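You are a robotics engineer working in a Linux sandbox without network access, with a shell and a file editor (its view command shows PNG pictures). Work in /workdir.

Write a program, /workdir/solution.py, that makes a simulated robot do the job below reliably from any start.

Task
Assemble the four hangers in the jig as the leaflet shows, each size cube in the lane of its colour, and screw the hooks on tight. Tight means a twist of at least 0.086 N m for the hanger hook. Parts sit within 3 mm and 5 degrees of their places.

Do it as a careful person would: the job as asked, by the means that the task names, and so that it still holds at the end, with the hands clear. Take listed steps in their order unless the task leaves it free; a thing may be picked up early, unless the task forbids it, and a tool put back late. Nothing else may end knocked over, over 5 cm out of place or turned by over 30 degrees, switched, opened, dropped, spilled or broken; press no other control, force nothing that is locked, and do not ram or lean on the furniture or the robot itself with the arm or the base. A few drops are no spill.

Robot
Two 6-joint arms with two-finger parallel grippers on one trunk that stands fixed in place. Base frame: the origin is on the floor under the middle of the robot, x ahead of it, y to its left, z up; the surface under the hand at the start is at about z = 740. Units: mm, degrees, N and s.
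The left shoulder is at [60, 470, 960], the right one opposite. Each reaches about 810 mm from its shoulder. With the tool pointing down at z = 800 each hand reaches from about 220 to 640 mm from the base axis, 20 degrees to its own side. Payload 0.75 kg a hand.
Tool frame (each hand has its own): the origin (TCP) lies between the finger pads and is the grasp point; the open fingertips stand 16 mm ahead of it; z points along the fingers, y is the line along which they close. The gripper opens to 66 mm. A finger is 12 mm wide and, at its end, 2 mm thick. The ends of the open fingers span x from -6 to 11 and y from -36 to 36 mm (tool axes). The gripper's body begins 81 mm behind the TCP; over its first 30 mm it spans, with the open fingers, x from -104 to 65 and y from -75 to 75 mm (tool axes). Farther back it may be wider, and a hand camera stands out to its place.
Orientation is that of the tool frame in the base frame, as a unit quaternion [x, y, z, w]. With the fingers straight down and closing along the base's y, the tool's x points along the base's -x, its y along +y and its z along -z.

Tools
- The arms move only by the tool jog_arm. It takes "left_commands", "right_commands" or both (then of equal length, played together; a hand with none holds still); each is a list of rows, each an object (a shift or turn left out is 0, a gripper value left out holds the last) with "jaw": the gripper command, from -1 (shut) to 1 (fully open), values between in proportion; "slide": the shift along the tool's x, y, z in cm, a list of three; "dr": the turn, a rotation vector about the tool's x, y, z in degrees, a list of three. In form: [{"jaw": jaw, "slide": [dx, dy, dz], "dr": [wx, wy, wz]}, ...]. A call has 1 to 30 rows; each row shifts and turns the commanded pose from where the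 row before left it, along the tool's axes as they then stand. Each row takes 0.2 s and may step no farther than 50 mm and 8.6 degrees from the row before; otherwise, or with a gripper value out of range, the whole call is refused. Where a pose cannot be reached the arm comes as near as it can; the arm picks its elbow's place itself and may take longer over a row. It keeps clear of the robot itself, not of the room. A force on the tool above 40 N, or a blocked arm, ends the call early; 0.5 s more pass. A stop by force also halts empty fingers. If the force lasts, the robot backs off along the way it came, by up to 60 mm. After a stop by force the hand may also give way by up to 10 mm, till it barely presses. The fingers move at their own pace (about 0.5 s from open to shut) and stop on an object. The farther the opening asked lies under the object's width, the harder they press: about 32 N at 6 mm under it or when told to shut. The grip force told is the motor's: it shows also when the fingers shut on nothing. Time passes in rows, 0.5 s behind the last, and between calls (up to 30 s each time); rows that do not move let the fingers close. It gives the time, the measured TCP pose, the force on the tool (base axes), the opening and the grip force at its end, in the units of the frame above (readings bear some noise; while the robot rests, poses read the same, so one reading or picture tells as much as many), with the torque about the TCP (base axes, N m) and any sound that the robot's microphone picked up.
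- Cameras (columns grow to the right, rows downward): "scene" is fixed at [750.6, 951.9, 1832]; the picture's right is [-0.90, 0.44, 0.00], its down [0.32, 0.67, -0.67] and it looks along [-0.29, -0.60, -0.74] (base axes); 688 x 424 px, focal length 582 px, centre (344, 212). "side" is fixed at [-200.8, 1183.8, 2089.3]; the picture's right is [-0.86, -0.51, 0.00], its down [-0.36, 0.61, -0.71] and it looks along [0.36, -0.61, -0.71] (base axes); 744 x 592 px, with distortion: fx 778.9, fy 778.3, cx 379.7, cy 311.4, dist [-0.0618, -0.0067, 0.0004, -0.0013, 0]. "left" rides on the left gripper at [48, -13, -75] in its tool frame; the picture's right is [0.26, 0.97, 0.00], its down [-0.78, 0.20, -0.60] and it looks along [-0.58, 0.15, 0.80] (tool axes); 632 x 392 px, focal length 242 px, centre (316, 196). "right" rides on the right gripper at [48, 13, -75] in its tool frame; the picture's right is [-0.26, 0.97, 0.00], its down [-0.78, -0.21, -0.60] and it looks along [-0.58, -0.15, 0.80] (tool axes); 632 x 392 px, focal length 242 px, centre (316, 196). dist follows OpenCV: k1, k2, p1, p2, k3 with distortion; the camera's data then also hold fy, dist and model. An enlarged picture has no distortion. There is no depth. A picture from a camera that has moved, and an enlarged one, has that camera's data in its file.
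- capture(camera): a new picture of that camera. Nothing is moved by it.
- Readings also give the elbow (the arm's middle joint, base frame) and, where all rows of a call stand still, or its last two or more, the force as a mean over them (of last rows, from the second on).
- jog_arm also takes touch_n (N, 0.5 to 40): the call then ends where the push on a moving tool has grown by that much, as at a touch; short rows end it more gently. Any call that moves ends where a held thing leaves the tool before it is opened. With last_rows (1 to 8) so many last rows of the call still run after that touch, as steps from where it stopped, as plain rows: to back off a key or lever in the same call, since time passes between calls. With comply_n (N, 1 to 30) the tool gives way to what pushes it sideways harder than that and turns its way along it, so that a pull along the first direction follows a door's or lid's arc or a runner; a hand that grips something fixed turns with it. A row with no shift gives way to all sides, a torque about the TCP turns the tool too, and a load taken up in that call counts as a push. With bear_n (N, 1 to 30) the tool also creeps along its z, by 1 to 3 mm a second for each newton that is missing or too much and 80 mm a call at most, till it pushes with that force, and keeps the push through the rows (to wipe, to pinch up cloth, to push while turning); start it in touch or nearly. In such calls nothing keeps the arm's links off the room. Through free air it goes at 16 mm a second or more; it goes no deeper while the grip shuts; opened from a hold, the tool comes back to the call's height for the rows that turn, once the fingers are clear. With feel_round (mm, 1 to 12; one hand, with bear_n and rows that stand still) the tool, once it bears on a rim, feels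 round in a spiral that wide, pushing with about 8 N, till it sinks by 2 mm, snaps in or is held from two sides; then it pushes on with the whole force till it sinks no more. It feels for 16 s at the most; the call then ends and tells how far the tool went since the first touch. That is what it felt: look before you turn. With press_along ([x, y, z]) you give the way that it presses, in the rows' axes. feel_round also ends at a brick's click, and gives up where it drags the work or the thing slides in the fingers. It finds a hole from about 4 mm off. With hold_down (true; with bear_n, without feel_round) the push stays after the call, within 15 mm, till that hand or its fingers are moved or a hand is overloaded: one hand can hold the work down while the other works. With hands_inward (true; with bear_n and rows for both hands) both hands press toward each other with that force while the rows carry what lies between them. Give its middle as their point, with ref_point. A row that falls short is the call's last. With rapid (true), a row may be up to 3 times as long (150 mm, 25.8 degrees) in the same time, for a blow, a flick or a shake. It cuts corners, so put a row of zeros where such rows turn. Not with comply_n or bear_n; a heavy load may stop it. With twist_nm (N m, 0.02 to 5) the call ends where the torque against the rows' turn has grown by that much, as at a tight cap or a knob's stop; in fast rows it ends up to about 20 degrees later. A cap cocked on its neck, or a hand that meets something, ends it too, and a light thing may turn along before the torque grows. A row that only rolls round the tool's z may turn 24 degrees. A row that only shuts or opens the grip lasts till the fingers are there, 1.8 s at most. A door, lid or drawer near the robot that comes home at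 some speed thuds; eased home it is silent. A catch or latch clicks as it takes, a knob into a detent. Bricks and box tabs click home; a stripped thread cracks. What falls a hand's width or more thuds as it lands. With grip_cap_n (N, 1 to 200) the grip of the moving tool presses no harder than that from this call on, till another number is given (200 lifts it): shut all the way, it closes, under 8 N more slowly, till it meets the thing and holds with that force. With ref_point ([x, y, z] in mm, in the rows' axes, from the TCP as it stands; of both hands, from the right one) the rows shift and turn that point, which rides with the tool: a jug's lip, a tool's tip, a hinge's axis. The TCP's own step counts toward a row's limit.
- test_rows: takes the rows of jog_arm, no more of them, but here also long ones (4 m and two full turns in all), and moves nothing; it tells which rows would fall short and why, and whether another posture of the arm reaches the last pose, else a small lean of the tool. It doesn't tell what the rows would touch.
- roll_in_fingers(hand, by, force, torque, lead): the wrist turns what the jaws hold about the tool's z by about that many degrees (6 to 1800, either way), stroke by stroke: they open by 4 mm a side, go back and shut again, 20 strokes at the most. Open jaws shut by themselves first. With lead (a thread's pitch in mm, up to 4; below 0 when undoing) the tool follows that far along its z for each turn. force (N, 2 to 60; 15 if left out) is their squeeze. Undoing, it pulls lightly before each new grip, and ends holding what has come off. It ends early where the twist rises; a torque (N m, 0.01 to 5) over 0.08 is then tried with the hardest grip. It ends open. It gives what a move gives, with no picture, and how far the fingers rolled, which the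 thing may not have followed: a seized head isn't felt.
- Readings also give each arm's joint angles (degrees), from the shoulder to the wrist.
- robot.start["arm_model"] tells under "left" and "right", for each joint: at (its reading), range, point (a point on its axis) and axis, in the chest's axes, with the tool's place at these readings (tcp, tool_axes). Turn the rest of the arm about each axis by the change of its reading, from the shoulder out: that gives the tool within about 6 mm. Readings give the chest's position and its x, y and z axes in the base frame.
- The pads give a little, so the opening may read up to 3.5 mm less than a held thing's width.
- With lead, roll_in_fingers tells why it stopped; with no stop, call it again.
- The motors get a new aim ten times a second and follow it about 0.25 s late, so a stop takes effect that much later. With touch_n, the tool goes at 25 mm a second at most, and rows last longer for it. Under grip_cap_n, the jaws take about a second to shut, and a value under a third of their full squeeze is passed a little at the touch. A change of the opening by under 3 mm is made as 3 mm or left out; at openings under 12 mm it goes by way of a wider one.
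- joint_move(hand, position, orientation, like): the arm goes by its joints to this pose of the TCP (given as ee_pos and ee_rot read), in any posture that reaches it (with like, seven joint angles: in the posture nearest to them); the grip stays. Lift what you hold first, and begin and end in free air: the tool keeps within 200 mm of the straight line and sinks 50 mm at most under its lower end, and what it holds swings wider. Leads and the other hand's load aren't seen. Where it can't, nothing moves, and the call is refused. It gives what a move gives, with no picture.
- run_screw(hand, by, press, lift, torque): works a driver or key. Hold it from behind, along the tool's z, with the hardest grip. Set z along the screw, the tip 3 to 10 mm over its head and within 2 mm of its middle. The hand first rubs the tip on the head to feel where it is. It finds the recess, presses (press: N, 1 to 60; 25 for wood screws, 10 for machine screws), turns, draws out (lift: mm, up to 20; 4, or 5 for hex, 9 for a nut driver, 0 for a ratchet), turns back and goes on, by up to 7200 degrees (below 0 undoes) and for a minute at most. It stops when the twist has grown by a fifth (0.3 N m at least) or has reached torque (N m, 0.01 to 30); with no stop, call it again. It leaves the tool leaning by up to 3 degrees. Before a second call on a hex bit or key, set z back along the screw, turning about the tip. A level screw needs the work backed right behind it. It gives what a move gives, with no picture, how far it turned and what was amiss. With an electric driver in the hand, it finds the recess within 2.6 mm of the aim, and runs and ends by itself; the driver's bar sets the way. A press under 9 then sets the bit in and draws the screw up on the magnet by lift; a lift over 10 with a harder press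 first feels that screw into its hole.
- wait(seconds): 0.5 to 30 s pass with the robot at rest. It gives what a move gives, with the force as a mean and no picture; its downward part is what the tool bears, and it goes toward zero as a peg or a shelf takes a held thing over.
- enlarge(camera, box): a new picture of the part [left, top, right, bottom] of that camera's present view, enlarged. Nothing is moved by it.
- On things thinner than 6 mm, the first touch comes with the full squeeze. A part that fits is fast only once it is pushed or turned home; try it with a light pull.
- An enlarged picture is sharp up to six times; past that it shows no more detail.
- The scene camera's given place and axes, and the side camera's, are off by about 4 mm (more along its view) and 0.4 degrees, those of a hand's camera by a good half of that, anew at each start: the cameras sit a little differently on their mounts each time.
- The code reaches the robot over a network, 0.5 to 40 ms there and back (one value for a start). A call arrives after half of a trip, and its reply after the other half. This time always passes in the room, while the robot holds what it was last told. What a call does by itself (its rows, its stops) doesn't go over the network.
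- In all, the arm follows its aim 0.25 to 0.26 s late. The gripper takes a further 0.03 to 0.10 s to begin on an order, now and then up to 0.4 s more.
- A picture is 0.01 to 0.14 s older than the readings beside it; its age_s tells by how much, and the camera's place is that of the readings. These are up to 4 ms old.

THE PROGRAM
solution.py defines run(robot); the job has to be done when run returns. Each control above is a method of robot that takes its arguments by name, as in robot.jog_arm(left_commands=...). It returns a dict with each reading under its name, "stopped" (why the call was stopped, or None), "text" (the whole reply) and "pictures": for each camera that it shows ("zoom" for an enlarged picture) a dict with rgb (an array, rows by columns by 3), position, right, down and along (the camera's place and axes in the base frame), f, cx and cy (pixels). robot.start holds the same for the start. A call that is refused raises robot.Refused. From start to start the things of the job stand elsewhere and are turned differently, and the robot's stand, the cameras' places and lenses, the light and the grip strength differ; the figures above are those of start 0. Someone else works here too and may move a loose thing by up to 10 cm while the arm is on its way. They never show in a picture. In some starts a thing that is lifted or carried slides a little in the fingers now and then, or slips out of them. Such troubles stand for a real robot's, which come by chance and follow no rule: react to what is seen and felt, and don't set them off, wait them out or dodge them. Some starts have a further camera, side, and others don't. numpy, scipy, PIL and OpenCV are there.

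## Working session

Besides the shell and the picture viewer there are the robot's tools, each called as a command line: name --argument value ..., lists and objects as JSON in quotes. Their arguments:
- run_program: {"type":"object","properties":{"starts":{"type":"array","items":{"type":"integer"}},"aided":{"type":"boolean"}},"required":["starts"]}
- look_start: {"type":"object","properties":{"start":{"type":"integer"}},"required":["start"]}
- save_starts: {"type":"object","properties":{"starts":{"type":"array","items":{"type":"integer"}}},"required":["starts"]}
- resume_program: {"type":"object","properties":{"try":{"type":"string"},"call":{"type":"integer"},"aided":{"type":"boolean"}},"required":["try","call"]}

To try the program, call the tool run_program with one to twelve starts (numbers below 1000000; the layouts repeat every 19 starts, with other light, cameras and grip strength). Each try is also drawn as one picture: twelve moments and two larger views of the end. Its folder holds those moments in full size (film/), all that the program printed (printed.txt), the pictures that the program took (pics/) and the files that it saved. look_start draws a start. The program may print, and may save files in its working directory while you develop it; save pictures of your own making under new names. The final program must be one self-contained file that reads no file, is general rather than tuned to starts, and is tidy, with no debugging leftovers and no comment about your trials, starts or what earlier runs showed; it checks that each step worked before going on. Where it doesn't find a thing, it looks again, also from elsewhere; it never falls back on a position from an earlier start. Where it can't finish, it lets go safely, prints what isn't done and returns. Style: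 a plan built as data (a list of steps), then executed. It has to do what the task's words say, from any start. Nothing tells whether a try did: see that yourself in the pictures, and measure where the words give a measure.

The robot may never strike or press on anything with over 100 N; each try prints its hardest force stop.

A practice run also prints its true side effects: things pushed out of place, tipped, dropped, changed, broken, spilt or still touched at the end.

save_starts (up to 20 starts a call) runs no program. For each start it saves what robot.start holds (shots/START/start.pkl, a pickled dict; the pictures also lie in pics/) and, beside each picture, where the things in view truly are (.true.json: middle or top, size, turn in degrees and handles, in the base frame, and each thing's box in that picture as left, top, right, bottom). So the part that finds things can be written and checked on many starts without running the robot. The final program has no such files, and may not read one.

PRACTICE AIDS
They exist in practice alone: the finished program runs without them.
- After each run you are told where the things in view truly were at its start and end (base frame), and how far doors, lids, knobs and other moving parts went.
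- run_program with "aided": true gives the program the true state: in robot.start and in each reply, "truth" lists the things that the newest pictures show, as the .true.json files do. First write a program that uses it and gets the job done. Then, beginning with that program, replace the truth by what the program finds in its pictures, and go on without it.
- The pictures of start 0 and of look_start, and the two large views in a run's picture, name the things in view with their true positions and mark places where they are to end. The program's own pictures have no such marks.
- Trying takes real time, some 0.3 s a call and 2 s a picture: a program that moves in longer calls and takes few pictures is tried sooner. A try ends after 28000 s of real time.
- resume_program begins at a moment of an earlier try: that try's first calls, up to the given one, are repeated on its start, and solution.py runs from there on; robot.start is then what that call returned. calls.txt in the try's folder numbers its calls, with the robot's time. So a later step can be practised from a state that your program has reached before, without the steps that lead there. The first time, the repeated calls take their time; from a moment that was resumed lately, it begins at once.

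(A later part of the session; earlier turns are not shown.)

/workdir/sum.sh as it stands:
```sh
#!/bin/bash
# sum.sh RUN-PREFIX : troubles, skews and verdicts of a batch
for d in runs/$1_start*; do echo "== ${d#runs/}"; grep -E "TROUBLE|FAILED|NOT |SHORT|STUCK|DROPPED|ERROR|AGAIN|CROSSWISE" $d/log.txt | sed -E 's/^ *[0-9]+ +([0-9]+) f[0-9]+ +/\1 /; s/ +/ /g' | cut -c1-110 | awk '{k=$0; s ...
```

run_program --starts '[410,411,412,413,414,415,416,417,418,420]' --aided true

```text
start 410: the program ran to its end; ended at 2936 s after 1922 calls; force stops 0; side effects: none; picture: runs/055_start410/film.png
truly, at the start (base frame, mm): hanger jig middle [465.0, -20.0, 771.0], turned -90.0 degrees; hanger bar middle [435.0, 283.0, 799.0], turned -90.0 degrees; hanger yoke middle [435.0, -323.0, 781.0], turned -90.0 degrees; red size cube middle [310.0, 180.0, 760.0], turned -45.0 degrees; hanger bar middle [490.0, 283.0, 799.0], turned -90.0 degrees; hanger yoke middle [490.0, -323.0, 781.0], turned -90.0 degrees; yellow size cube middle [329.0, 325.0, 760.0], turned -43.0 degrees; hanger bar middle [545.0, 283.0, 799.0], turned -90.0 degrees; hanger yoke middle [545.0, -323.0, 781.0], turned -90.0 degrees; green size cube middle [372.0, 448.0, 748.0], turned 163.0 degrees; hanger bar middle [600.0, 283.0, 799.0], turned -90.0 degrees; hanger yoke middle [600.0, -323.0, 781.0], turned -90.0 degrees; blue size cube middle [313.0, 279.0, 760.0], turned 8.0 degrees; hanger hook middle [355.0, -225.0, 789.0], turned 0.0 degrees; hanger hook middle [355.0, -293.0, 789.0], turned 0.0 degrees; hanger hook middle [355.0, -361.0, 789.0], turned 0.0 degrees
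truly, at the end (base frame, mm): hanger jig middle [465.0, -20.0, 771.0], turned -90.0 degrees; hanger bar middle [360.0, -19.0, 813.0], turned -90.0 degrees; hanger yoke middle [430.0, -20.0, 807.0], turned -90.0 degrees; red size cube middle [361.0, -20.0, 844.0], turned -90.0 degrees; hanger bar middle [430.0, -19.0, 813.0], turned -90.0 degrees; hanger yoke middle [360.0, -20.0, 807.0], turned -90.0 degrees; yellow size cube middle [430.0, -19.0, 844.0], turned -1.0 degrees; hanger bar middle [474.0, -1.0, 812.0], turned -90.0 degrees; hanger yoke middle [570.0, -20.0, 807.0], turned -90.0 degrees; green size cube middle [449.0, -3.0, 829.0], turned 169.0 degrees; hanger bar middle [571.0, -20.0, 813.0], turned -90.0 degrees; hanger yoke middle [479.0, -1.0, 807.0], turned -88.0 degrees; blue size cube middle [571.0, -20.0, 844.0], turned 179.0 degrees; hanger hook middle [538.0, -72.0, 771.0], turned -26.0 degrees; hanger hook middle [429.0, -19.0, 889.0], turned 138.0 degrees; hanger hook middle [570.0, -20.0, 889.0], turned -170.0 degrees
FAILED hook_green
FAILED hook_red
END t 2936.1 failed {'red', 'green'} MB 574

start 411: the program ran to its end; ended at 2300 s after 1440 calls; force stops 0; side effects: none; picture: runs/055_start411/film.png
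truly, at the start (base frame, mm): hanger jig middle [415.0, 30.0, 771.0], turned -90.0 degrees; hanger bar middle [385.0, 333.0, 799.0], turned -90.0 degrees; hanger yoke middle [385.0, -273.0, 781.0], turned -90.0 degrees; red size cube middle [608.0, 376.0, 748.0], turned -35.0 degrees; hanger bar middle [440.0, 333.0, 799.0], turned -90.0 degrees; hanger yoke middle [440.0, -273.0, 781.0], turned -90.0 degrees; yellow size cube middle [234.0, 322.0, 748.0], turned 94.0 degrees; hanger bar middle [495.0, 333.0, 799.0], turned -90.0 degrees; hanger yoke middle [495.0, -273.0, 781.0], turned -90.0 degrees; green size cube middle [642.0, 305.0, 748.0], turned 90.0 degrees; hanger bar middle [550.0, 333.0, 799.0], turned -90.0 degrees; hanger yoke middle [550.0, -273.0, 781.0], turned -90.0 degrees; blue size cube middle [328.0, 378.0, 760.0], turned -112.0 degrees; hanger hook middle [305.0, -175.0, 789.0], turned 0.0 degrees; hanger hook middle [305.0, -243.0, 789.0], turned 0.0 degrees; hanger hook middle [305.0, -311.0, 789.0], turned 0.0 degrees
truly, at the end (base frame, mm): hanger jig middle [415.0, 30.0, 771.0], turned -90.0 degrees; hanger bar middle [380.0, 31.0, 813.0], turned -90.0 degrees; hanger yoke middle [520.0, 31.0, 807.0], turned -90.0 degrees; red size cube middle [309.0, 31.0, 844.0], turned 90.0 degrees; hanger bar middle [450.0, 31.0, 813.0], turned -90.0 degrees; hanger yoke middle [380.0, 31.0, 807.0], turned -90.0 degrees; yellow size cube middle [380.0, 31.0, 844.0], turned 179.0 degrees; hanger bar middle [310.0, 31.0, 813.0], turned -90.0 degrees; hanger yoke middle [310.0, 31.0, 807.0], turned -90.0 degrees; green size cube middle [450.0, 31.0, 844.0], turned 92.0 degrees; hanger bar middle [520.0, 31.0, 813.0], turned -90.0 degrees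; hanger yoke middle [450.0, 31.0, 807.0], turned -90.0 degrees; blue size cube middle [521.0, 31.0, 844.0], turned -91.0 degrees; hanger hook middle [520.0, 31.0, 889.0], turned -157.0 degrees; hanger hook middle [450.0, 31.0, 889.0], turned -135.0 degrees; hanger hook middle [398.0, -20.0, 775.0], turned -170.0 degrees
FAILED hook_red
END t 2299.7 failed {'red'} MB 379

start 412: the program ran to its end; ended at 1964 s after 1232 calls; force stops 0; side effects: none; picture: runs/055_start412/film.png
truly, at the start (base frame, mm): hanger jig middle [515.0, -70.0, 771.0], turned -90.0 degrees; hanger bar middle [485.0, 233.0, 799.0], turned -90.0 degrees; hanger yoke middle [485.0, -373.0, 781.0], turned -90.0 degrees; red size cube middle [391.0, 325.0, 760.0], turned -179.0 degrees; hanger bar middle [540.0, 233.0, 799.0], turned -90.0 degrees; hanger yoke middle [540.0, -373.0, 781.0], turned -90.0 degrees; yellow size cube middle [374.0, 188.0, 760.0], turned 113.0 degrees; hanger bar middle [595.0, 233.0, 799.0], turned -90.0 degrees; hanger yoke middle [595.0, -373.0, 781.0], turned -90.0 degrees; green size cube middle [361.0, 338.0, 760.0], turned 83.0 degrees; hanger bar middle [650.0, 233.0, 799.0], turned -90.0 degrees; hanger yoke middle [650.0, -373.0, 781.0], turned -90.0 degrees; blue size cube middle [409.0, 427.0, 748.0], turned -164.0 degrees; hanger hook middle [405.0, -275.0, 789.0], turned 0.0 degrees; hanger hook middle [405.0, -343.0, 789.0], turned 0.0 degrees; hanger hook middle [405.0, -411.0, 789.0], turned 0.0 degrees
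truly, at the end (base frame, mm): hanger jig middle [503.0, -73.0, 771.0], turned -95.0 degrees; hanger bar middle [398.0, -65.0, 813.0], turned -95.0 degrees; hanger yoke middle [583.0, -93.0, 794.0], turned -93.0 degrees; red size cube middle [391.0, 325.0, 760.0], turned -179.0 degrees; hanger bar middle [468.0, -70.0, 813.0], turned -95.0 degrees; hanger yoke middle [537.0, -77.0, 807.0], turned -95.0 degrees; yellow size cube middle [468.0, -69.0, 844.0], turned 173.0 degrees; hanger bar middle [538.0, -76.0, 813.0], turned -95.0 degrees; hanger yoke middle [608.0, -81.0, 807.0], turned -95.0 degrees; green size cube middle [537.0, -76.0, 844.0], turned 86.0 degrees; hanger bar middle [608.0, -81.0, 813.0], turned -95.0 degrees; hanger yoke middle [468.0, -70.0, 807.0], turned -95.0 degrees; blue size cube middle [607.0, -80.0, 844.0], turned 173.0 degrees; hanger hook middle [468.0, -70.0, 889.0], turned -41.0 degrees; hanger hook middle [481.0, -243.0, 760.0], turned 10.0 degrees; hanger hook middle [608.0, -81.0, 889.0], turned -175.0 degrees
FAILED yoke_red
END t 1963.6 failed {'red'} MB 329

start 413: the program ran to its end; ended at 2139 s after 1331 calls; force stops 0; side effects: none; picture: runs/055_start413/film.png
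truly, at the start (base frame, mm): hanger jig middle [426.0, -94.0, 771.0], turned 90.0 degrees; hanger bar middle [385.0, 183.0, 799.0], turned -90.0 degrees; hanger yoke middle [385.0, -423.0, 781.0], turned -90.0 degrees; red size cube middle [264.0, 369.0, 748.0], turned -176.0 degrees; hanger bar middle [440.0, 183.0, 799.0], turned -90.0 degrees; hanger yoke middle [440.0, -423.0, 781.0], turned -90.0 degrees; yellow size cube middle [338.0, 335.0, 748.0], turned -160.0 degrees; hanger bar middle [495.0, 183.0, 799.0], turned -90.0 degrees; hanger yoke middle [495.0, -423.0, 781.0], turned -90.0 degrees; green size cube middle [236.0, 163.0, 748.0], turned 30.0 degrees; hanger bar middle [550.0, 183.0, 799.0], turned -90.0 degrees; hanger yoke middle [550.0, -423.0, 781.0], turned -90.0 degrees; blue size cube middle [604.0, 254.0, 748.0], turned -112.0 degrees; hanger hook middle [305.0, -325.0, 789.0], turned 0.0 degrees; hanger hook middle [305.0, -393.0, 789.0], turned 0.0 degrees; hanger hook middle [305.0, -461.0, 789.0], turned 0.0 degrees
truly, at the end (base frame, mm): hanger jig middle [426.0, -94.0, 771.0], turned 90.0 degrees; hanger bar middle [531.0, -92.0, 813.0], turned -90.0 degrees; hanger yoke middle [391.0, -94.0, 807.0], turned -90.0 degrees; red size cube middle [531.0, -93.0, 844.0], turned -88.0 degrees; hanger bar middle [391.0, -94.0, 813.0], turned -90.0 degrees; hanger yoke middle [423.0, -407.0, 763.0], turned -92.0 degrees; yellow size cube middle [461.0, -93.0, 844.0], turned 180.0 degrees; hanger bar middle [461.0, -93.0, 813.0], turned 90.0 degrees; hanger yoke middle [461.0, -93.0, 807.0], turned -90.0 degrees; green size cube middle [391.0, -93.0, 844.0], turned 91.0 degrees; hanger bar middle [591.0, -36.0, 768.0], turned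 -85.0 degrees; hanger yoke middle [531.0, -93.0, 807.0], turned -90.0 degrees; blue size cube middle [604.0, 254.0, 748.0], turned -112.0 degrees; hanger hook middle [461.0, -93.0, 889.0], turned -118.0 degrees; hanger hook middle [530.0, -93.0, 889.0], turned -132.0 degrees; hanger hook middle [305.0, -461.0, 789.0], turned 0.0 degrees
FAILED bar_blue
END t 2139.4 failed {'blue'} MB 344

start 414: the program ran to its end; ended at 1918 s after 1277 calls; force stops 0; side effects: none; picture: runs/055_start414/film.png
truly, at the start (base frame, mm): hanger jig middle [465.0, -20.0, 771.0], turned -90.0 degrees; hanger bar middle [435.0, 283.0, 799.0], turned -90.0 degrees; hanger yoke middle [435.0, -323.0, 781.0], turned -90.0 degrees; red size cube middle [361.0, 175.0, 760.0], turned -149.0 degrees; hanger bar middle [490.0, 283.0, 799.0], turned -90.0 degrees; hanger yoke middle [490.0, -323.0, 781.0], turned -90.0 degrees; yellow size cube middle [403.0, 326.0, 760.0], turned 68.0 degrees; hanger bar middle [545.0, 283.0, 799.0], turned -90.0 degrees; hanger yoke middle [545.0, -323.0, 781.0], turned -90.0 degrees; green size cube middle [386.0, 376.0, 760.0], turned -6.0 degrees; hanger bar middle [600.0, 283.0, 799.0], turned -90.0 degrees; hanger yoke middle [600.0, -323.0, 781.0], turned -90.0 degrees; blue size cube middle [322.0, 174.0, 760.0], turned 28.0 degrees; hanger hook middle [355.0, -225.0, 789.0], turned 0.0 degrees; hanger hook middle [355.0, -293.0, 789.0], turned 0.0 degrees; hanger hook middle [355.0, -361.0, 789.0], turned 0.0 degrees
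truly, at the end (base frame, mm): hanger jig middle [465.0, -20.0, 771.0], turned -90.0 degrees; hanger bar middle [360.0, -19.0, 813.0], turned -90.0 degrees; hanger yoke middle [570.0, -20.0, 807.0], turned -90.0 degrees; red size cube middle [361.0, 175.0, 760.0], turned -149.0 degrees; hanger bar middle [570.0, -19.0, 813.0], turned -90.0 degrees; hanger yoke middle [430.0, -19.0, 807.0], turned -90.0 degrees; yellow size cube middle [430.0, -19.0, 844.0], turned 92.0 degrees; hanger bar middle [430.0, -19.0, 813.0], turned -90.0 degrees; hanger yoke middle [500.0, -19.0, 807.0], turned -90.0 degrees; green size cube middle [500.0, -18.0, 844.0], turned 0.0 degrees; hanger bar middle [500.0, -19.0, 813.0], turned -90.0 degrees; hanger yoke middle [679.0, -234.0, 747.0], turned -87.0 degrees; blue size cube middle [570.0, -19.0, 844.0], turned -2.0 degrees; hanger hook middle [570.0, -19.0, 889.0], turned -2.0 degrees; hanger hook middle [430.0, -19.0, 889.0], turned -138.0 degrees; hanger hook middle [482.0, -111.0, 796.0], turned -95.0 degrees
FAILED yoke_red
END t 1918.0 failed {'red'} MB 328

start 415: the program ran to its end; ended at 2448 s after 1596 calls; force stops 0; side effects: none; picture: runs/055_start415/film.png
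truly, at the start (base frame, mm): hanger jig middle [465.0, -120.0, 771.0], turned -90.0 degrees; hanger bar middle [435.0, 183.0, 799.0], turned -90.0 degrees; hanger yoke middle [435.0, -423.0, 781.0], turned -90.0 degrees; red size cube middle [340.0, 196.0, 760.0], turned 165.0 degrees; hanger bar middle [490.0, 183.0, 799.0], turned -90.0 degrees; hanger yoke middle [490.0, -423.0, 781.0], turned -90.0 degrees; yellow size cube middle [354.0, 357.0, 748.0], turned -156.0 degrees; hanger bar middle [545.0, 183.0, 799.0], turned -90.0 degrees; hanger yoke middle [545.0, -423.0, 781.0], turned -90.0 degrees; green size cube middle [296.0, 336.0, 748.0], turned -2.0 degrees; hanger bar middle [600.0, 183.0, 799.0], turned -90.0 degrees; hanger yoke middle [600.0, -423.0, 781.0], turned -90.0 degrees; blue size cube middle [440.0, 351.0, 748.0], turned 39.0 degrees; hanger hook middle [355.0, -325.0, 789.0], turned 0.0 degrees; hanger hook middle [355.0, -393.0, 789.0], turned 0.0 degrees; hanger hook middle [355.0, -461.0, 789.0], turned 0.0 degrees
truly, at the end (base frame, mm): hanger jig middle [466.0, -120.0, 771.0], turned -90.0 degrees; hanger bar middle [501.0, -120.0, 813.0], turned -90.0 degrees; hanger yoke middle [430.0, -120.0, 807.0], turned -90.0 degrees; red size cube middle [360.0, -120.0, 844.0], turned 90.0 degrees; hanger bar middle [361.0, -120.0, 813.0], turned 90.0 degrees; hanger yoke middle [361.0, -120.0, 807.0], turned -90.0 degrees; yellow size cube middle [431.0, -119.0, 844.0], turned -90.0 degrees; hanger bar middle [431.0, -120.0, 813.0], turned -90.0 degrees; hanger yoke middle [500.0, -120.0, 807.0], turned -90.0 degrees; green size cube middle [501.0, -119.0, 844.0], turned -2.0 degrees; hanger bar middle [570.0, -120.0, 813.0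], turned -90.0 degrees; hanger yoke middle [570.0, -120.0, 807.0], turned -90.0 degrees; blue size cube middle [571.0, -120.0, 844.0], turned 92.0 degrees; hanger hook middle [501.0, -120.0, 889.0], turned -141.0 degrees; hanger hook middle [431.0, -120.0, 889.0], turned -51.0 degrees; hanger hook middle [498.0, -294.0, 759.0], turned 27.0 degrees
FAILED hook_red
END t 2448.3 failed {'red'} MB 330

start 416: the program ran to its end; ended at 2644 s after 1747 calls; force stops 3, the hardest at 40 N; side effects: none; picture: runs/055_start416/film.png
truly, at the start (base frame, mm): hanger jig middle [465.0, -20.0, 771.0], turned -90.0 degrees; hanger bar middle [435.0, 283.0, 799.0], turned -90.0 degrees; hanger yoke middle [435.0, -323.0, 781.0], turned -90.0 degrees; red size cube middle [322.0, 214.0, 760.0], turned 51.0 degrees; hanger bar middle [490.0, 283.0, 799.0], turned -90.0 degrees; hanger yoke middle [490.0, -323.0, 781.0], turned -90.0 degrees; yellow size cube middle [404.0, 282.0, 760.0], turned -121.0 degrees; hanger bar middle [545.0, 283.0, 799.0], turned -90.0 degrees; hanger yoke middle [545.0, -323.0, 781.0], turned -90.0 degrees; green size cube middle [647.0, 311.0, 748.0], turned 160.0 degrees; hanger bar middle [600.0, 283.0, 799.0], turned -90.0 degrees; hanger yoke middle [600.0, -323.0, 781.0], turned -90.0 degrees; blue size cube middle [323.0, 339.0, 760.0], turned -70.0 degrees; hanger hook middle [355.0, -225.0, 789.0], turned 0.0 degrees; hanger hook middle [355.0, -293.0, 789.0], turned 0.0 degrees; hanger hook middle [355.0, -361.0, 789.0], turned 0.0 degrees
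truly, at the end (base frame, mm): hanger jig middle [466.0, -19.0, 771.0], turned -90.0 degrees; hanger bar middle [360.0, -19.0, 813.0], turned -90.0 degrees; hanger yoke middle [500.0, -19.0, 807.0], turned -90.0 degrees; red size cube middle [361.0, -19.0, 844.0], turned -178.0 degrees; hanger bar middle [431.0, -19.0, 813.0], turned -90.0 degrees; hanger yoke middle [430.0, -19.0, 807.0], turned -90.0 degrees; yellow size cube middle [431.0, -19.0, 844.0], turned -179.0 degrees; hanger bar middle [500.0, -19.0, 813.0], turned -90.0 degrees; hanger yoke middle [361.0, -19.0, 807.0], turned -90.0 degrees; green size cube middle [501.0, -19.0, 844.0], turned 91.0 degrees; hanger bar middle [571.0, -20.0, 813.0], turned -90.0 degrees; hanger yoke middle [571.0, -19.0, 807.0], turned -90.0 degrees; blue size cube middle [280.0, -96.0, 748.0], turned -91.0 degrees; hanger hook middle [458.0, -92.0, 783.0], turned -7.0 degrees; hanger hook middle [360.0, -20.0, 889.0], turned -126.0 degrees; hanger hook middle [500.0, -19.0, 889.0], turned -130.0 degrees
FAILED cube_blue
END t 2644.1 failed {'blue'} MB 335

start 417: the program ran to its end; ended at 2396 s after 1549 calls; force stops 0; side effects: none; picture: runs/055_start417/film.png
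truly, at the start (base frame, mm): hanger jig middle [516.0, 33.0, 771.0], turned -91.0 degrees; hanger bar middle [435.0, 333.0, 799.0], turned -90.0 degrees; hanger yoke middle [435.0, -273.0, 781.0], turned -90.0 degrees; red size cube middle [650.0, 391.0, 748.0], turned -63.0 degrees; hanger bar middle [490.0, 333.0, 799.0], turned -90.0 degrees; hanger yoke middle [490.0, -273.0, 781.0], turned -90.0 degrees; yellow size cube middle [373.0, 515.0, 748.0], turned -175.0 degrees; hanger bar middle [545.0, 333.0, 799.0], turned -90.0 degrees; hanger yoke middle [545.0, -273.0, 781.0], turned -90.0 degrees; green size cube middle [394.0, 453.0, 760.0], turned -111.0 degrees; hanger bar middle [600.0, 333.0, 799.0], turned -90.0 degrees; hanger yoke middle [600.0, -273.0, 781.0], turned -90.0 degrees; blue size cube middle [641.0, 324.0, 748.0], turned 52.0 degrees; hanger hook middle [355.0, -175.0, 789.0], turned 0.0 degrees; hanger hook middle [355.0, -243.0, 789.0], turned 0.0 degrees; hanger hook middle [355.0, -311.0, 789.0], turned 0.0 degrees
truly, at the end (base frame, mm): hanger jig middle [494.0, 31.0, 771.0], turned -100.0 degrees; hanger bar middle [391.0, 49.0, 813.0], turned -100.0 degrees; hanger yoke middle [598.0, 12.0, 807.0], turned -100.0 degrees; red size cube middle [391.0, 48.0, 844.0], turned -100.0 degrees; hanger bar middle [460.0, 37.0, 813.0], turned -100.0 degrees; hanger yoke middle [391.0, 49.0, 807.0], turned -100.0 degrees; yellow size cube middle [460.0, 38.0, 844.0], turned -103.0 degrees; hanger bar middle [529.0, 25.0, 813.0], turned -100.0 degrees; hanger yoke middle [460.0, 37.0, 807.0], turned -100.0 degrees; green size cube middle [529.0, 26.0, 844.0], turned 171.0 degrees; hanger bar middle [598.0, 12.0, 813.0], turned -100.0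 degrees; hanger yoke middle [529.0, 25.0, 807.0], turned -100.0 degrees; blue size cube middle [598.0, 12.0, 844.0], turned 81.0 degrees; hanger hook middle [552.0, -15.0, 774.0], turned 7.0 degrees; hanger hook middle [598.0, 12.0, 889.0], turned -9.0 degrees; hanger hook middle [528.0, 25.0, 889.0], turned -163.0 degrees
FAILED hook_red
END t 2396.1 failed {'red'} MB 583

start 418: the program ran to its end; ended at 1928 s after 1169 calls; force stops 0; side effects: none; picture: runs/055_start418/film.png
truly, at the start (base frame, mm): hanger jig middle [454.0, -40.0, 771.0], turned -88.0 degrees; hanger bar middle [435.0, 283.0, 799.0], turned -90.0 degrees; hanger yoke middle [435.0, -323.0, 781.0], turned -90.0 degrees; red size cube middle [382.0, 469.0, 748.0], turned 131.0 degrees; hanger bar middle [490.0, 283.0, 799.0], turned -90.0 degrees; hanger yoke middle [490.0, -323.0, 781.0], turned -90.0 degrees; yellow size cube middle [395.0, 380.0, 760.0], turned -56.0 degrees; hanger bar middle [545.0, 283.0, 799.0], turned -90.0 degrees; hanger yoke middle [545.0, -323.0, 781.0], turned -90.0 degrees; green size cube middle [389.0, 310.0, 760.0], turned -170.0 degrees; hanger bar middle [600.0, 283.0, 799.0], turned -90.0 degrees; hanger yoke middle [600.0, -323.0, 781.0], turned -90.0 degrees; blue size cube middle [359.0, 398.0, 760.0], turned 12.0 degrees; hanger hook middle [355.0, -225.0, 789.0], turned 0.0 degrees; hanger hook middle [355.0, -293.0, 789.0], turned 0.0 degrees; hanger hook middle [355.0, -361.0, 789.0], turned 0.0 degrees
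truly, at the end (base frame, mm): hanger jig middle [454.0, -40.0, 771.0], turned -88.0 degrees; hanger bar middle [419.0, -42.0, 813.0], turned -88.0 degrees; hanger yoke middle [419.0, -42.0, 807.0], turned -88.0 degrees; red size cube middle [382.0, 469.0, 748.0], turned 131.0 degrees; hanger bar middle [489.0, -38.0, 813.0], turned -88.0 degrees; hanger yoke middle [490.0, -323.0, 781.0], turned -90.0 degrees; yellow size cube middle [420.0, -42.0, 844.0], turned 3.0 degrees; hanger bar middle [559.0, -35.0, 813.0], turned -88.0 degrees; hanger yoke middle [489.0, -39.0, 807.0], turned -88.0 degrees; green size cube middle [489.0, -39.0, 844.0], turned -86.0 degrees; hanger bar middle [643.0, 35.0, 764.0], turned -88.0 degrees; hanger yoke middle [559.0, -36.0, 807.0], turned -88.0 degrees; blue size cube middle [560.0, -35.0, 844.0], turned -87.0 degrees; hanger hook middle [559.0, -35.0, 889.0], turned -22.0 degrees; hanger hook middle [385.0, -230.0, 757.0], turned -33.0 degrees; hanger hook middle [419.0, -42.0, 889.0], turned -131.0 degrees
FAILED bar_red
END t 1928.0 failed {'red'} MB 331

start 420: the program ran to its end; ended at 2450 s after 1524 calls; force stops 0; side effects: none; picture: runs/055_start420/film.png
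truly, at the start (base frame, mm): hanger jig middle [479.0, -53.0, 771.0], turned 180.0 degrees; hanger bar middle [435.0, 283.0, 799.0], turned -90.0 degrees; hanger yoke middle [435.0, -323.0, 781.0], turned -90.0 degrees; red size cube middle [343.0, 449.0, 748.0], turned -108.0 degrees; hanger bar middle [490.0, 283.0, 799.0], turned -90.0 degrees; hanger yoke middle [490.0, -323.0, 781.0], turned -90.0 degrees; yellow size cube middle [421.0, 435.0, 748.0], turned 122.0 degrees; hanger bar middle [545.0, 283.0, 799.0], turned -90.0 degrees; hanger yoke middle [545.0, -323.0, 781.0], turned -90.0 degrees; green size cube middle [310.0, 394.0, 760.0], turned -144.0 degrees; hanger bar middle [600.0, 283.0, 799.0], turned -90.0 degrees; hanger yoke middle [600.0, -323.0, 781.0], turned -90.0 degrees; blue size cube middle [375.0, 300.0, 760.0], turned -79.0 degrees; hanger hook middle [355.0, -225.0, 789.0], turned 0.0 degrees; hanger hook middle [355.0, -293.0, 789.0], turned 0.0 degrees; hanger hook middle [355.0, -361.0, 789.0], turned 0.0 degrees
truly, at the end (base frame, mm): hanger jig middle [479.0, -53.0, 771.0], turned 180.0 degrees; hanger bar middle [479.0, -88.0, 813.0], turned 180.0 degrees; hanger yoke middle [479.0, -158.0, 807.0], turned 0.0 degrees; red size cube middle [479.0, 52.0, 844.0], turned -91.0 degrees; hanger bar middle [479.0, -158.0, 813.0], turned 180.0 degrees; hanger yoke middle [479.0, 52.0, 807.0], turned 0.0 degrees; yellow size cube middle [479.0, -18.0, 844.0], turned -89.0 degrees; hanger bar middle [479.0, 52.0, 813.0], turned 180.0 degrees; hanger yoke middle [479.0, -88.0, 807.0], turned 180.0 degrees; green size cube middle [478.0, -88.0, 844.0], turned 0.0 degrees; hanger bar middle [479.0, -18.0, 813.0], turned 180.0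 degrees; hanger yoke middle [479.0, -18.0, 807.0], turned 180.0 degrees; blue size cube middle [478.0, -158.0, 844.0], turned -90.0 degrees; hanger hook middle [479.0, 52.0, 889.0], turned -15.0 degrees; hanger hook middle [355.0, -293.0, 789.0], turned -4.0 degrees; hanger hook middle [478.0, -88.0, 889.0], turned -135.0 degrees
FAILED hook_blue
END t 2450.2 failed {'blue'} MB 575
```

```bash
cd /workdir; ./sum.sh 055 1500
```

```text
== 055_start410
78 DROPPED bar [600.05 282.48 830.21]; 78 TROUBLE injected drop; 103 TROUBLE freeing the bar slipped out of the fingers; 253 STUCK; 371 SHORT [-0.32 -0.82 3.59]; 378 SHORT [0.54 0.59 4.76]; 472 DROPPED yoke [ 491.76 -287.34 902.87]; 472 TROUBLE injected drop; 497 TROUBLE freeing the yoke slipped out of the fingers; 552 DROPPED cube [341.39 201.52 896.84]; 552 TROUBLE injected drop; 577 TROUBLE freeing the cube slipped out of the fingers; 608 TROUBLE the cube was not where it had been; 771 DROPPED hook [565.35 -25.48 875.82]; 771 TROUBLE injected drop; 983 NOT FOUND hook ; 983 TROUBLE freeing the hook slipped out of the fingers; 1258 TROUBLE the stud is not to be seen; 1307 TROUBLE the hook was not where it had been; 1334 TROUBLE the stud is not to be seen; 1558 FAILED hook_green; 1762 TROUBLE no grip takes the hook to its place; 1919 FAILED hook_red; 
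b -4.0/-4 b -0.8/-1 y 16.1/16 y -1.1/-1 
== 055_start411
176 DROPPED bar [498.94 300.8 900.86]; 176 TROUBLE injected drop; 201 TROUBLE freeing the bar slipped out of the fingers; 340 SHORT [0.89 1.75 6.35]; 346 SHORT [1.32 0.46 5.88]; 370 DROPPED yoke [511.25 -82.48 902.03]; 370 TROUBLE injected drop; 395 TROUBLE freeing the yoke slipped out of the fingers; 491 TROUBLE the right arm was stopped: stopped in row 6 (right hand): the held thing left the tool; the comman; 516 TROUBLE freeing the yoke slipped out of the fingers; 702 DROPPED cube [604.96 365.11 897.24]; 702 TROUBLE injected drop; 727 TROUBLE freeing the cube slipped out of the fingers; 1036 DROPPED hook [388.19 -3.3 869.74]; 1036 TROUBLE injected drop; 1062 TROUBLE freeing the hook slipped out of the fingers; 1265 TROUBLE no grip takes the hook to its place; 1437 FAILED hook_red; 
b -0.5/-1 g 1.7/2 y -0.7/-1 
== 055_start412
94 DROPPED bar [418.59 -47.68 869.77]; 94 TROUBLE injected drop; 120 TROUBLE freeing the bar slipped out of the fingers; 364 DROPPED yoke [538.32 -73.37 853.88]; 364 TROUBLE injected drop; 390 TROUBLE freeing the yoke slipped out of the fingers; 488 TROUBLE no grip takes the yoke to its place; 645 FAILED yoke_red; 764 DROPPED cube [376.56 189.17 903.08]; 764 TROUBLE injected drop; 789 TROUBLE freeing the cube slipped out of the fingers; 839 DROPPED hook [ 497.41 -259.31 879.23]; 839 TROUBLE injected drop; 864 TROUBLE freeing the hook slipped out of the fingers; 
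b -1.9/-2 g 0.0/1 y -2.7/-2 
== 055_start413
80 DROPPED bar [538.37 -71.95 829.09]; 80 TROUBLE injected drop; 107 TROUBLE freeing the bar slipped out of the fingers; 176 TROUBLE the left arm was stopped: stopped in row 5 (left hand): the held thing left the tool; the commande; 201 TROUBLE freeing the bar slipped out of the fingers; 223 TROUBLE no clear way for the left arm; 430 TROUBLE no grip takes the bar to its place; 593 FAILED bar_blue; 648 DROPPED yoke [ 457.58 -409.54 873.42]; 648 TROUBLE injected drop; 673 TROUBLE freeing the yoke slipped out of the fingers; 791 TROUBLE the right arm was stopped: stopped in row 6 (right hand): the held thing left the tool; the comman; 816 TROUBLE freeing the cube slipped out of the fingers; 916 DROPPED cube [353.72 198.69 796.29]; 916 TROUBLE injected drop; 941 TROUBLE freeing the cube slipped out of the fingers; 
r 1.7/2 y -0.4/0 g 0.7/1 
== 055_start414
229 DROPPED bar [449.45 215.2 885.25]; 229 TROUBLE injected drop; 254 TROUBLE freeing the bar slipped out of the fingers; 305 STUCK; 423 DROPPED yoke [ 587.5 -193.95 899.07]; 423 TROUBLE injected drop; 455 TROUBLE freeing the yoke slipped out of the fingers; 564 TROUBLE no grip takes the yoke to its place; 728 FAILED yoke_red; 743 DROPPED cube [312.73 -39.3 888.67]; 743 TROUBLE injected drop; 769 TROUBLE freeing the cube slipped out of the fingers; 1119 DROPPED hook [444.98 -67.37 866.4 ]; 1119 TROUBLE injected drop; 1145 TROUBLE freeing the hook slipped out of the fingers; 
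b -2.2/-2 g 0.4/0 y 2.1/2 
== 055_start415
116 STUCK; 335 DROPPED bar [495.46 172.38 896.52]; 335 TROUBLE injected drop; 360 TROUBLE freeing the bar slipped out of the fingers; 382 TROUBLE the left arm was stopped: stopped in row 6 (left hand): the held thing left the tool; the commande; 407 TROUBLE freeing the bar slipped out of the fingers; 477 TROUBLE the yoke has slid in the fingers; 588 DROPPED yoke [ 440.4 -114.37 859.22]; 588 TROUBLE injected drop; 613 TROUBLE freeing the yoke slipped out of the fingers; 782 TROUBLE the left arm was stopped: stopped in row 9 (left hand): the held thing left the tool; the commande; 807 TROUBLE freeing the cube slipped out of the fingers; 859 DROPPED cube [394.9 -33.11 881.33]; 859 TROUBLE injected drop; 886 TROUBLE freeing the cube slipped out of the fingers; 942 SHORTFALL ['right hand out of reach, approached as far as the arm can: row 1 (row 1: the arm is stretched;; 942 TROUBLE the right arm was stopped: it fell short; 1128 DROPPED hook [ 509.9 -145.7 870.05]; 1128 TROUBLE injected drop; 1153 TROUBLE freeing the hook slipped out of the fingers; 1419 TROUBLE no grip takes the hook to its place; 1593 FAILED hook_red; 
b 1.8/2 g -2.6/-2 y -0.6/0 
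== 055_start416
168 DROPPED bar [495.4 144.51 906.97]; 168 TROUBLE injected drop; 193 TROUBLE freeing the bar slipped out of the fingers; 310 DROPPED yoke [ 547.6 -321.14 868.27]; 310 TROUBLE injected drop; 335 TROUBLE freeing the yoke slipped out of the fingers; 537 TROUBLE the right arm was stopped: stopped in row 1 (right hand): the force on the tool passed its limit a; 718 TROUBLE the cube does not stay in its place; 1169 FAILED cube_blue; 1245 DROPPED cube [370.54 84.4 865.92]; 1245 TROUBLE injected drop; 1270 TROUBLE freeing the cube slipped out of the fingers; 1467 DROPPED hook [431.39 -32.4 872.17]; 1467 TROUBLE injected drop; 1492 TROUBLE freeing the hook slipped out of the fingers; 
g 1.0/1 y 1.1/1 r 2.3/2 
== 055_start417
238 DROPPED bar [400.65 65.65 876.65]; 238 TROUBLE injected drop; 263 TROUBLE freeing the bar slipped out of the fingers; 438 DROPPED yoke [ 490.47 -266.84 921.39]; 438 TROUBLE injected drop; 463 TROUBLE freeing the yoke slipped out of the fingers; 541 DROPPED cube [468.05 276.53 804.27]; 541 TROUBLE injected drop; 566 TROUBLE freeing the cube slipped out of the fingers; 726 DROPPED hook [560.7 -0.34 895.84]; 726 TROUBLE injected drop; 926 NOT FOUND hook ; 926 TROUBLE freeing the hook slipped out of the fingers; 1078 AGAIN; 1546 NOT FOUND hook red; 1546 FAILED hook_red; 
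b -6.6/-7 b 0.6/1 g 2.2/1 y -2.8/-3 
== 055_start418
80 DROPPED bar [573.47 2.14 835.28]; 80 TROUBLE injected drop; 107 TROUBLE freeing the bar slipped out of the fingers; 154 STUCK; 356 TROUBLE no grip takes the bar to its place; 537 FAILED bar_red; 1022 DROPPED hook [ 364.66 -275.61 839.95]; 1022 TROUBLE injected drop; 1047 TROUBLE freeing the hook slipped out of the fingers; 
b 0.6/1 g 1.1/2 y 0.8/1 
== 055_start420
227 DROPPED bar [596.79 233.81 853.32]; 227 TROUBLE injected drop; 252 TROUBLE freeing the bar slipped out of the fingers; 375 DROPPED yoke [480.89 47.77 870.25]; 375 TROUBLE injected drop; 401 TROUBLE freeing the yoke slipped out of the fingers; 674 DROPPED cube [279.68 -55.95 805.64]; 674 TROUBLE injected drop; 700 TROUBLE freeing the cube slipped out of the fingers; 883 SHORTFALL ["right hand out of reach, approached as far as the arm can: row 1 (row 1: the arm can't take th; 883 TROUBLE the right arm was stopped: it fell short; 1183 DROPPED hook [ 357.29 -292.62 814.29]; 1183 TROUBLE injected drop; 1402 NOT FOUND hook ; 1402 TROUBLE freeing the hook slipped out of the fingers; 1521 NOT FOUND hook blue; 1521 FAILED hook_blue; 
r -0.2/-1 y 0.8/1 g 0.0/0 
```

```bash
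cd /workdir; awk '$2>=500 && $2<=720' runs/055_start416/log.txt | cut -c1-190 | grep -v "tour\|guess\|jig seen" | head -90
```

```text
  725  504 f294    stays yoke [-0.41 -0.5  -1.07] [-0.36  0.14  0.05] 0.66 647
  725  504 f294 cube blue: left from [319.81 339.3  760.  ] to [277.85 -96.28 748.  ] ground tilt 10 10 cost 4.98 ROUGH [ 0.71 -0.5  -4.92] 19.5
  748  508 f295    measure cube [-0.37  0.28 -0.37] [-0.02  0.05 -0.56] 0.75 155 
  750  510 f296    measure cube [ 0.15  0.08 -0.52] [-0.01  0.06  0.06] 0.74 155 
  754  515 f300    hold cube [-0.19  0.09  2.06] [ 2.1  -1.25 -2.58] 0.77 0.77 205 21.3 
  763  518 f304    hold cube [-0.16  0.11  1.87] [ 2.13 -1.   -2.51] 0.77 0.77 202 21.3 
  768  523 f304    down 7.3 [ 0.81 -1.12  8.72] [-0.2 -0.5  1.2]
  769  524 f304    down -0.3 [ 0.76 -1.7   2.36] [-0.1 -1.3  1.6]
  770  525 f304    down -3 [ 0.5  -1.09  0.49] [-2.9  5.1  5. ]
  774  529 f305    measure cube [ 0.55 -1.46 -0.37] [0.09 0.59 0.29] 0.67 155 
  774  529 f305 cube blue: right from [278.4  -97.74 748.  ] to [569.36 -18.93 844.2 ] place tilt 40 40 cost 2.49 
  788  533 f306    measure cube [-1.45  2.75 -1.12] [-0.   -0.15 -0.04] 0.79 160 
  790  535 f307    measure cube [ 0.1   1.25 -0.37] [-0.01  0.01 -0.4 ] 0.62 155 
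  792  537 f307 TROUBLE the right arm was stopped: stopped in row 1 (right hand): the force on the tool passed its limit at 40 N (the readings are from after the stop); the commanded pose is
  806  543 f311    jig [464.65 -18.88 766.2 ] 0.21183372964262848
  806  543 f311 cube blue: right from [277.06 -93.73 748.  ] to [569.65 -18.49 844.2 ] place tilt 40 40 cost 2.43 
  813  546 f312    measure cube [-2.13 -0.67 -1.  ] [-0.   -0.08  0.36] 0.8 165 
  815  548 f313    measure cube [-0.04 -0.07  0.14] [ 0.06 -0.12 -1.26] 0.66 154 
  817  550 f313 TROUBLE the right arm was stopped: stopped in row 1 (right hand): the force on the tool passed its limit at 40 N (the readings are from after the stop); the commanded pose is
  828  556 f317    jig [464.54 -18.81 766.2 ] 0.2683964925548556
  828  556 f317 cube blue: right from [274.88 -94.48 748.  ] to [569.54 -18.31 844.2 ] place tilt 45 45 cost 3.35 
  835  559 f318    measure cube [-6.34  2.13 -0.58] [-0.    0.    1.05] 0.81 161 
  837  561 f319    measure cube [-0.21 -0.01  0.14] [0.02 0.01 0.44] 0.62 152 
  841  566 f319 TROUBLE the right arm was stopped: stopped in row 1 (right hand): the force on the tool passed its limit at 40 N (the readings are from after the stop); the commanded pose is
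  857  573 f323    jig [464.65 -18.73 766.2 ] 0.1815453170854567
  857  573 f323 cube blue: right from [268.33 -92.36 748.  ] to [277.85 -96.28 748.  ] ground tilt 5 5 cost 4.35 
  876  576 f324    measure cube [ 2.26 -0.08 -0.34] [ 0.   -0.   -0.18] 0.79 151 
  878  578 f325    measure cube [-0.05  0.1  -0.36] [ 0.03  0.   -0.28] 0.73 154 
  883  583 f329    hold cube [0.09 0.25 0.48] [-0.26  0.26  0.08] 0.78 0.77 178 15.4 
  887  587 f329    down 9.7 [-0.07  1.3   9.41] [-0.5  0.3  1.6]
  888  588 f329    down 0.4 [-0.27  0.78 -0.34] [-1.6 -0.4  0.8]
  889  589 f329    down -4.3 [ 0.64  2.07 -0.73] [-1.3 -2.3 13.5]
  893  593 f330    measure cube [ 0.72  1.48 -0.79] [-0.69  0.39  0.32] 0.77 153 
  893  593 f330 cube blue: right from [278.57 -94.8  748.  ] to [277.85 -96.28 748.  ] ground tilt 10 10 cost 4.04 
  911  596 f331    measure cube [-0.42 -0.18 -1.07] [ 0.06  0.27 -0.22] 0.76 142 
  913  598 f332    measure cube [-0.02  0.17  0.49] [0.07 0.02 0.14] 0.68 147 
  917  602 f336    hold cube [-0.2   0.09 -0.45] [-0.52  0.23  0.28] 0.67 0.67 199 15.4 
  921  607 f336    down 7.8 [-0.74 -1.2   8.12] [-1.  -1.   1.3]
  922  608 f336    down -0.9 [-0.68 -0.61 -1.04] [-0.9 -1.5  1.7]
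  923  609 f336    down -5.0 [ 0.24  1.13 -1.2 ] [-1.3 -3.   8.6]
  927  613 f337    measure cube [ 0.2   0.63 -1.67] [-2.96  0.58 -0.26] 0.85 139 
  927  613 f337 cube blue: right from [278.05 -95.65 748.  ] to [277.85 -96.28 748.  ] ground tilt 10 10 cost 4.05 
  948  617 f338    measure cube [-0.01  1.16 -0.79] [-0.03 -0.18 -0.7 ] 0.7 154 
  950  619 f339    measure cube [-0.39  0.12 -0.04] [0.02 0.07 0.08] 0.67 156 
  955  625 f343    hold cube [0.01 0.22 0.3 ] [ 0.05 -0.13  0.25] 0.8 0.8 183 15.4 
  958  628 f343    down 8.1 [-0.99 -1.48  6.9 ] [-1.3 -0.5  1.4]
  960  629 f343    down -2.1 [ 1.66  1.92 -0.7 ] [-0.3 -0.8  2.2]
  961  630 f343    down -4.7 [ 1.91  2.39 -0.9 ] [-0.2 -0.2 14.4]
  965  634 f344    measure cube [ 2.77  2.23 -0.38] [ 0.24 -1.71 -0.27] 0.71 153 
  965  634 f344 cube blue: right from [280.62 -94.05 748.  ] to [277.85 -96.28 748.  ] ground tilt 10 10 cost 4.07 
  980  637 f345    measure cube [ 0.35  0.12 -0.54] [-0.09  0.03  0.13] 0.74 155 
  982  639 f346    measure cube [ 0.18  0.02 -0.23] [-0.01  0.02 -0.12] 0.73 155 
  987  644 f350    hold cube [-0.3   0.18  0.37] [-0.18  0.15  0.33] 0.74 0.74 182 15.4 
  992  646 f354    hold cube [-0.42  0.22  0.45] [0.05 0.16 0.26] 0.83 0.83 179 15.4 
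  997  651 f354    down 8.9 [-1.18 -2.09  9.17] [-1.1  0.1  0.7]
  998  652 f354    down 0.2 [-1.68 -2.36 -0.64] [-1.  -0.3  1. ]
  999  653 f354    down -4.6 [ 0.54  1.25 -0.73] [-0.9 -2.8  8.5]
 1003  657 f355    measure cube [ 0.86  1.06 -0.46] [ 0.01 -1.07  0.06] 0.72 155 
 1003  657 f355 cube blue: right from [278.71 -95.21 748.  ] to [277.85 -96.28 748.  ] ground tilt 10 10 cost 4.04 
 1023  661 f356    measure cube [-0.01 -0.58 -1.24] [ 0.06  0.31 -0.01] 0.74 142 
 1026  663 f357    measure cube [0.24 0.26 0.5 ] [0.08 0.03 0.16] 0.68 147 
 1030  668 f361    hold cube [ 0.67  0.08 -0.16] [-0.58  0.23  0.13] 0.68 0.68 199 15.4 
 1034  673 f361    down 8.9 [-1.23 -0.9   8.42] [-0.4 -0.4  1.7]
 1036  674 f361    down -0.6 [ 0.36  0.5  -0.06] [ 0.6 -0.3  1.6]
 1036  675 f361    down -4.1 [ 0.57  1.16 -1.31] [-1.2 -1.1  6.2]
 1040  679 f362    measure cube [ 0.71  0.77 -1.72] [-2.87  0.61 -0.11] 0.85 139 
 1040  679 f362 cube blue: right from [278.56 -95.51 748.  ] to [277.85 -96.28 748.  ] ground tilt 10 10 cost 4.04 
 1052  682 f363    measure cube [-0.21  0.45 -1.19] [ 0.08  0.31 -0.5 ] 0.75 142 
 1054  684 f364    measure cube [ 0.23 -0.09  0.49] [0.08 0.03 0.18] 0.68 147 
 1058  688 f368    hold cube [-0.41  0.09 -0.49] [-0.53 -0.06  0.27] 0.65 0.66 198 15.4 
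 1062  692 f368    down 8.9 [-0.87 -1.03  8.49] [-0.1  0.5  1.5]
 1063  693 f368    down -0.5 [-1.17 -0.72 -0.94] [-1.  -0.9  1.7]
 1064  694 f368    down -4.9 [-0.26  1.42 -1.18] [-3.1 -5.  10.1]
 1068  698 f369    measure cube [ 0.21  0.81 -1.64] [-2.77  0.52  0.71] 0.85 139 
 1068  698 f369 cube blue: right from [278.06 -95.47 748.  ] to [277.85 -96.28 748.  ] ground tilt 10 10 cost 4.05 
 1079  701 f370    measure cube [-0.44  0.41 -1.25] [ 0.06  0.3  -0.63] 0.74 142 
 1082  703 f371    measure cube [0.13 0.3  0.47] [0.08 0.03 0.38] 0.68 147 
 1087  709 f375    hold cube [ 0.07  0.07 -0.32] [-0.52  0.15  0.15] 0.67 0.67 199 15.4 
 1090  712 f375    down 8.5 [ 1.05 -0.55  8.42] [ 0.4 -0.3  1.5]
 1091  713 f375    down -0.6 [ 0.25 -0.69 -0.38] [-0.6 -0.8  2.2]
 1092  714 f375    down -4.4 [ 0.69  0.63 -1.12] [-0.5 -1.7  8.1]
 1096  718 f376    measure cube [ 0.61 -0.31 -1.54] [-2.75  0.76  0.39] 0.85 139 
 1096  718 f376 TROUBLE the cube does not stay in its place
```

```bash
cd /workdir; awk '$1>=530 && $1<=567' runs/055_start416/moves.txt | cut -c1-230; ls runs/055_start416/pics | awk -F_ '$1>=535 && $1<=540'
```

```text
 530 l travel  n29 dt 6.9 q [  5.8 -17.9 115.1   1.2  81.2   6.9] miss [-0.33  0.51  0.24 -0.07 -0.77 -0.12] mm [ 2.4  1.5 -3.6] F [ 2.8 -0.5 -0.1]
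 531 r come_to n 1 dt 1.1 q [  5.1 -19.  115.1   3.7  83.6   5.6] miss [ 0.31 -0.79  0.72 -0.22 -0.17  0.45] mm [-3.4  0.3 -0.2] F [ 0.2 -0.4 -0.6]
 532 r travel  n28 dt 6.3 q [  43.6   20.6  129.5   95.1   27.4 -130.1] miss [ 0.04  0.25 -0.25 -0.19  0.14  0.24] mm [-0.   1.  -0.7] F [ 0.1 -0.1  1. ]
 534 r glide   n 7 dt 2.1 q [  45.8   27.7  127.1  107.3   26.7 -141.6] miss [ 0.06 -0.07 -0.14 -0.06 -0.16  0.1 ] mm [0.7 0.8 0.8] F [-0.5 -1.2  0.8]
 536 r glide   n 3 dt 1.3 q [  46.6   30.5  126.   111.6   26.8 -145.1] miss [-0.   -0.2   0.02 -0.24 -0.05  0.33] mm [0.2 0.1 1.2] F [-3.5 -9.8 10.6]
 537 r take    n 1 dt 0.8 q [  46.8   30.5  126.   111.2   26.9 -144.5] miss [0. 0. 0. 0. 0. 0.] mm [0. 0. 0.] F [-0.2 -0.1  1.8]
 539 r scout   n 1 dt 4.8 q [  47.8   29.9  127.   111.3   27.4 -144. ] miss [ 0.98 -0.51  1.    0.09  0.49  0.48] mm [-11.    0.4   0.9] F [-13.8 -13.   14.4]
 540 r travel  n24 dt 5.7 q [ 49.5  36.8  54.8 -10.2  89.9 -47.4] miss [-0.09  0.33  0.12  0.24 -0.29 -0.18] mm [ 0.3  0.4 -3.9] F [-1.5 -1.9 -0.7]
 542 r travel  n 9 dt 3.0 q [ 55.5  46.4  36.    4.1 102.4 -16.5] miss [-0.07 -0.15  0.72  0.14 -0.53 -0.34] mm [ 0.  -0.2 -2.3] F [-2.6 -3.6 -1.2]
 544 r come_to n 1 dt 1.7 q [ 55.5  46.4  36.    4.1 102.4 -16.5] miss [-0.08 -0.12  0.68  0.19 -0.51 -0.34] mm [ 0.  -0.1 -2.3] F [-1.2 -1.4 -0.5]
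 545 r travel  n21 dt 4.9 q [  44.1   21.   129.2   95.6   27.  -129.8] miss [-0.33  0.55 -0.35 -0.64  0.35  0.27] mm [ 1.2 -0.5 -2.4] F [ 1.9  1.1 -0.9]
 547 r glide   n 7 dt 2.1 q [  45.9   28.3  127.1  107.7   26.9 -141.9] miss [-0.16  0.62 -0.36 -0.17  0.14 -0.07] mm [ 0.9 -0.  -3. ] F [-0.2 -0.8  1.2]
 549 r glide   n 2 dt 1.1 q [  47.    30.1  126.9  114.1   26.5 -147.1] miss [-0.04 -0.15  0.12 -0.39  0.03 -0.12] mm [-0.5 -0.6  0.5] F [-4.1 -9.3 11.3]
 550 r take    n 1 dt 0.8 q [  47.7   30.1  127.   114.5   26.5 -147.1] miss [0. 0. 0. 0. 0. 0.] mm [0. 0. 0.] F [-0.3  1.2  0.2]
 552 r scout   n 1 dt 1.1 q [  48.2   29.8  127.6  114.    26.9 -146.2] miss [ 0.51 -0.27  0.56 -0.5   0.39  0.9 ] mm [-6.9 -0.1  0.3] F [-10.5 -10.3  13.7]
 553 r travel  n30 dt 7.0 q [ 49.1  36.9  54.6 -10.   90.4 -48. ] miss [-0.49  0.28  0.2   0.46  0.07 -0.75] mm [ 1.3 -2.9 -4. ] F [3.1 3.3 0.7]
 555 r travel  n 9 dt 3.1 q [ 55.1  46.2  36.9   4.2 101.9 -16.9] miss [-0.44 -0.56  2.03  0.28 -1.17 -0.74] mm [ 1.8 -3.1 -5. ] F [-2.9 -3.7 -0.5]
 557 r come_to n 1 dt 1.7 q [ 55.2  46.3  36.7   4.2 102.  -16.8] miss [-0.4  -0.48  1.85  0.28 -1.1  -0.66] mm [ 1.6 -2.7 -4.9] F [-3.6 -4.5 -1.4]
 558 r travel  n24 dt 5.5 q [  42.5   21.5  132.7  108.9   31.4 -143.5] miss [-0.36  0.05 -0.1  -1.34  0.03  1.38] mm [ 0.6 -1.9 -0.9] F [ 1.1  0.6 -1.9]
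 560 r glide   n 7 dt 2.1 q [  45.1   29.3  130.   118.7   32.6 -153.3] miss [-0.31  0.39 -0.04 -0.54  0.14  0.54] mm [ 0.1 -1.9 -2.6] F [-0.1 -0.9  1.6]
 562 r glide   n 2 dt 1.0 q [  45.6   31.7  128.6  120.5   33.1 -155.2] miss [-0.37 -0.1  -0.   -0.91  0.02  0.98] mm [ 1.1 -1.6  0.3] F [-3.7 -8.   9.8]
 563 r glide   n 1 dt 0.9 q [  45.6   31.8  128.6  120.9   33.1 -155.4] miss [-0.34 -0.07 -0.01 -0.47  0.02  0.82] mm [ 1.5 -1.2  0.3] F [-3.1 -7.4 10.2]
 564 r glide   n 1 dt 0.7 q [  45.7   31.8  128.6  121.3   33.1 -155.9] miss [-0.27 -0.04  0.02 -0.1   0.03  0.32] mm [ 1.5 -1.   0.2] F [-2.9 -8.3 10.5]
 565 r glide   n 1 dt 0.8 q [  45.8   31.8  128.6  121.5   33.  -156.1] miss [-0.21 -0.04  0.01  0.14 -0.09  0.11] mm [ 1.7 -0.8  0.1] F [-3.4 -8.  11. ]
 566 r take    n 1 dt 0.7 q [  45.9   31.8  128.5  121.4   33.  -156.2] miss [0. 0. 0. 0. 0. 0.] mm [0. 0. 0.] F [0.7 0.1 0.5]
```

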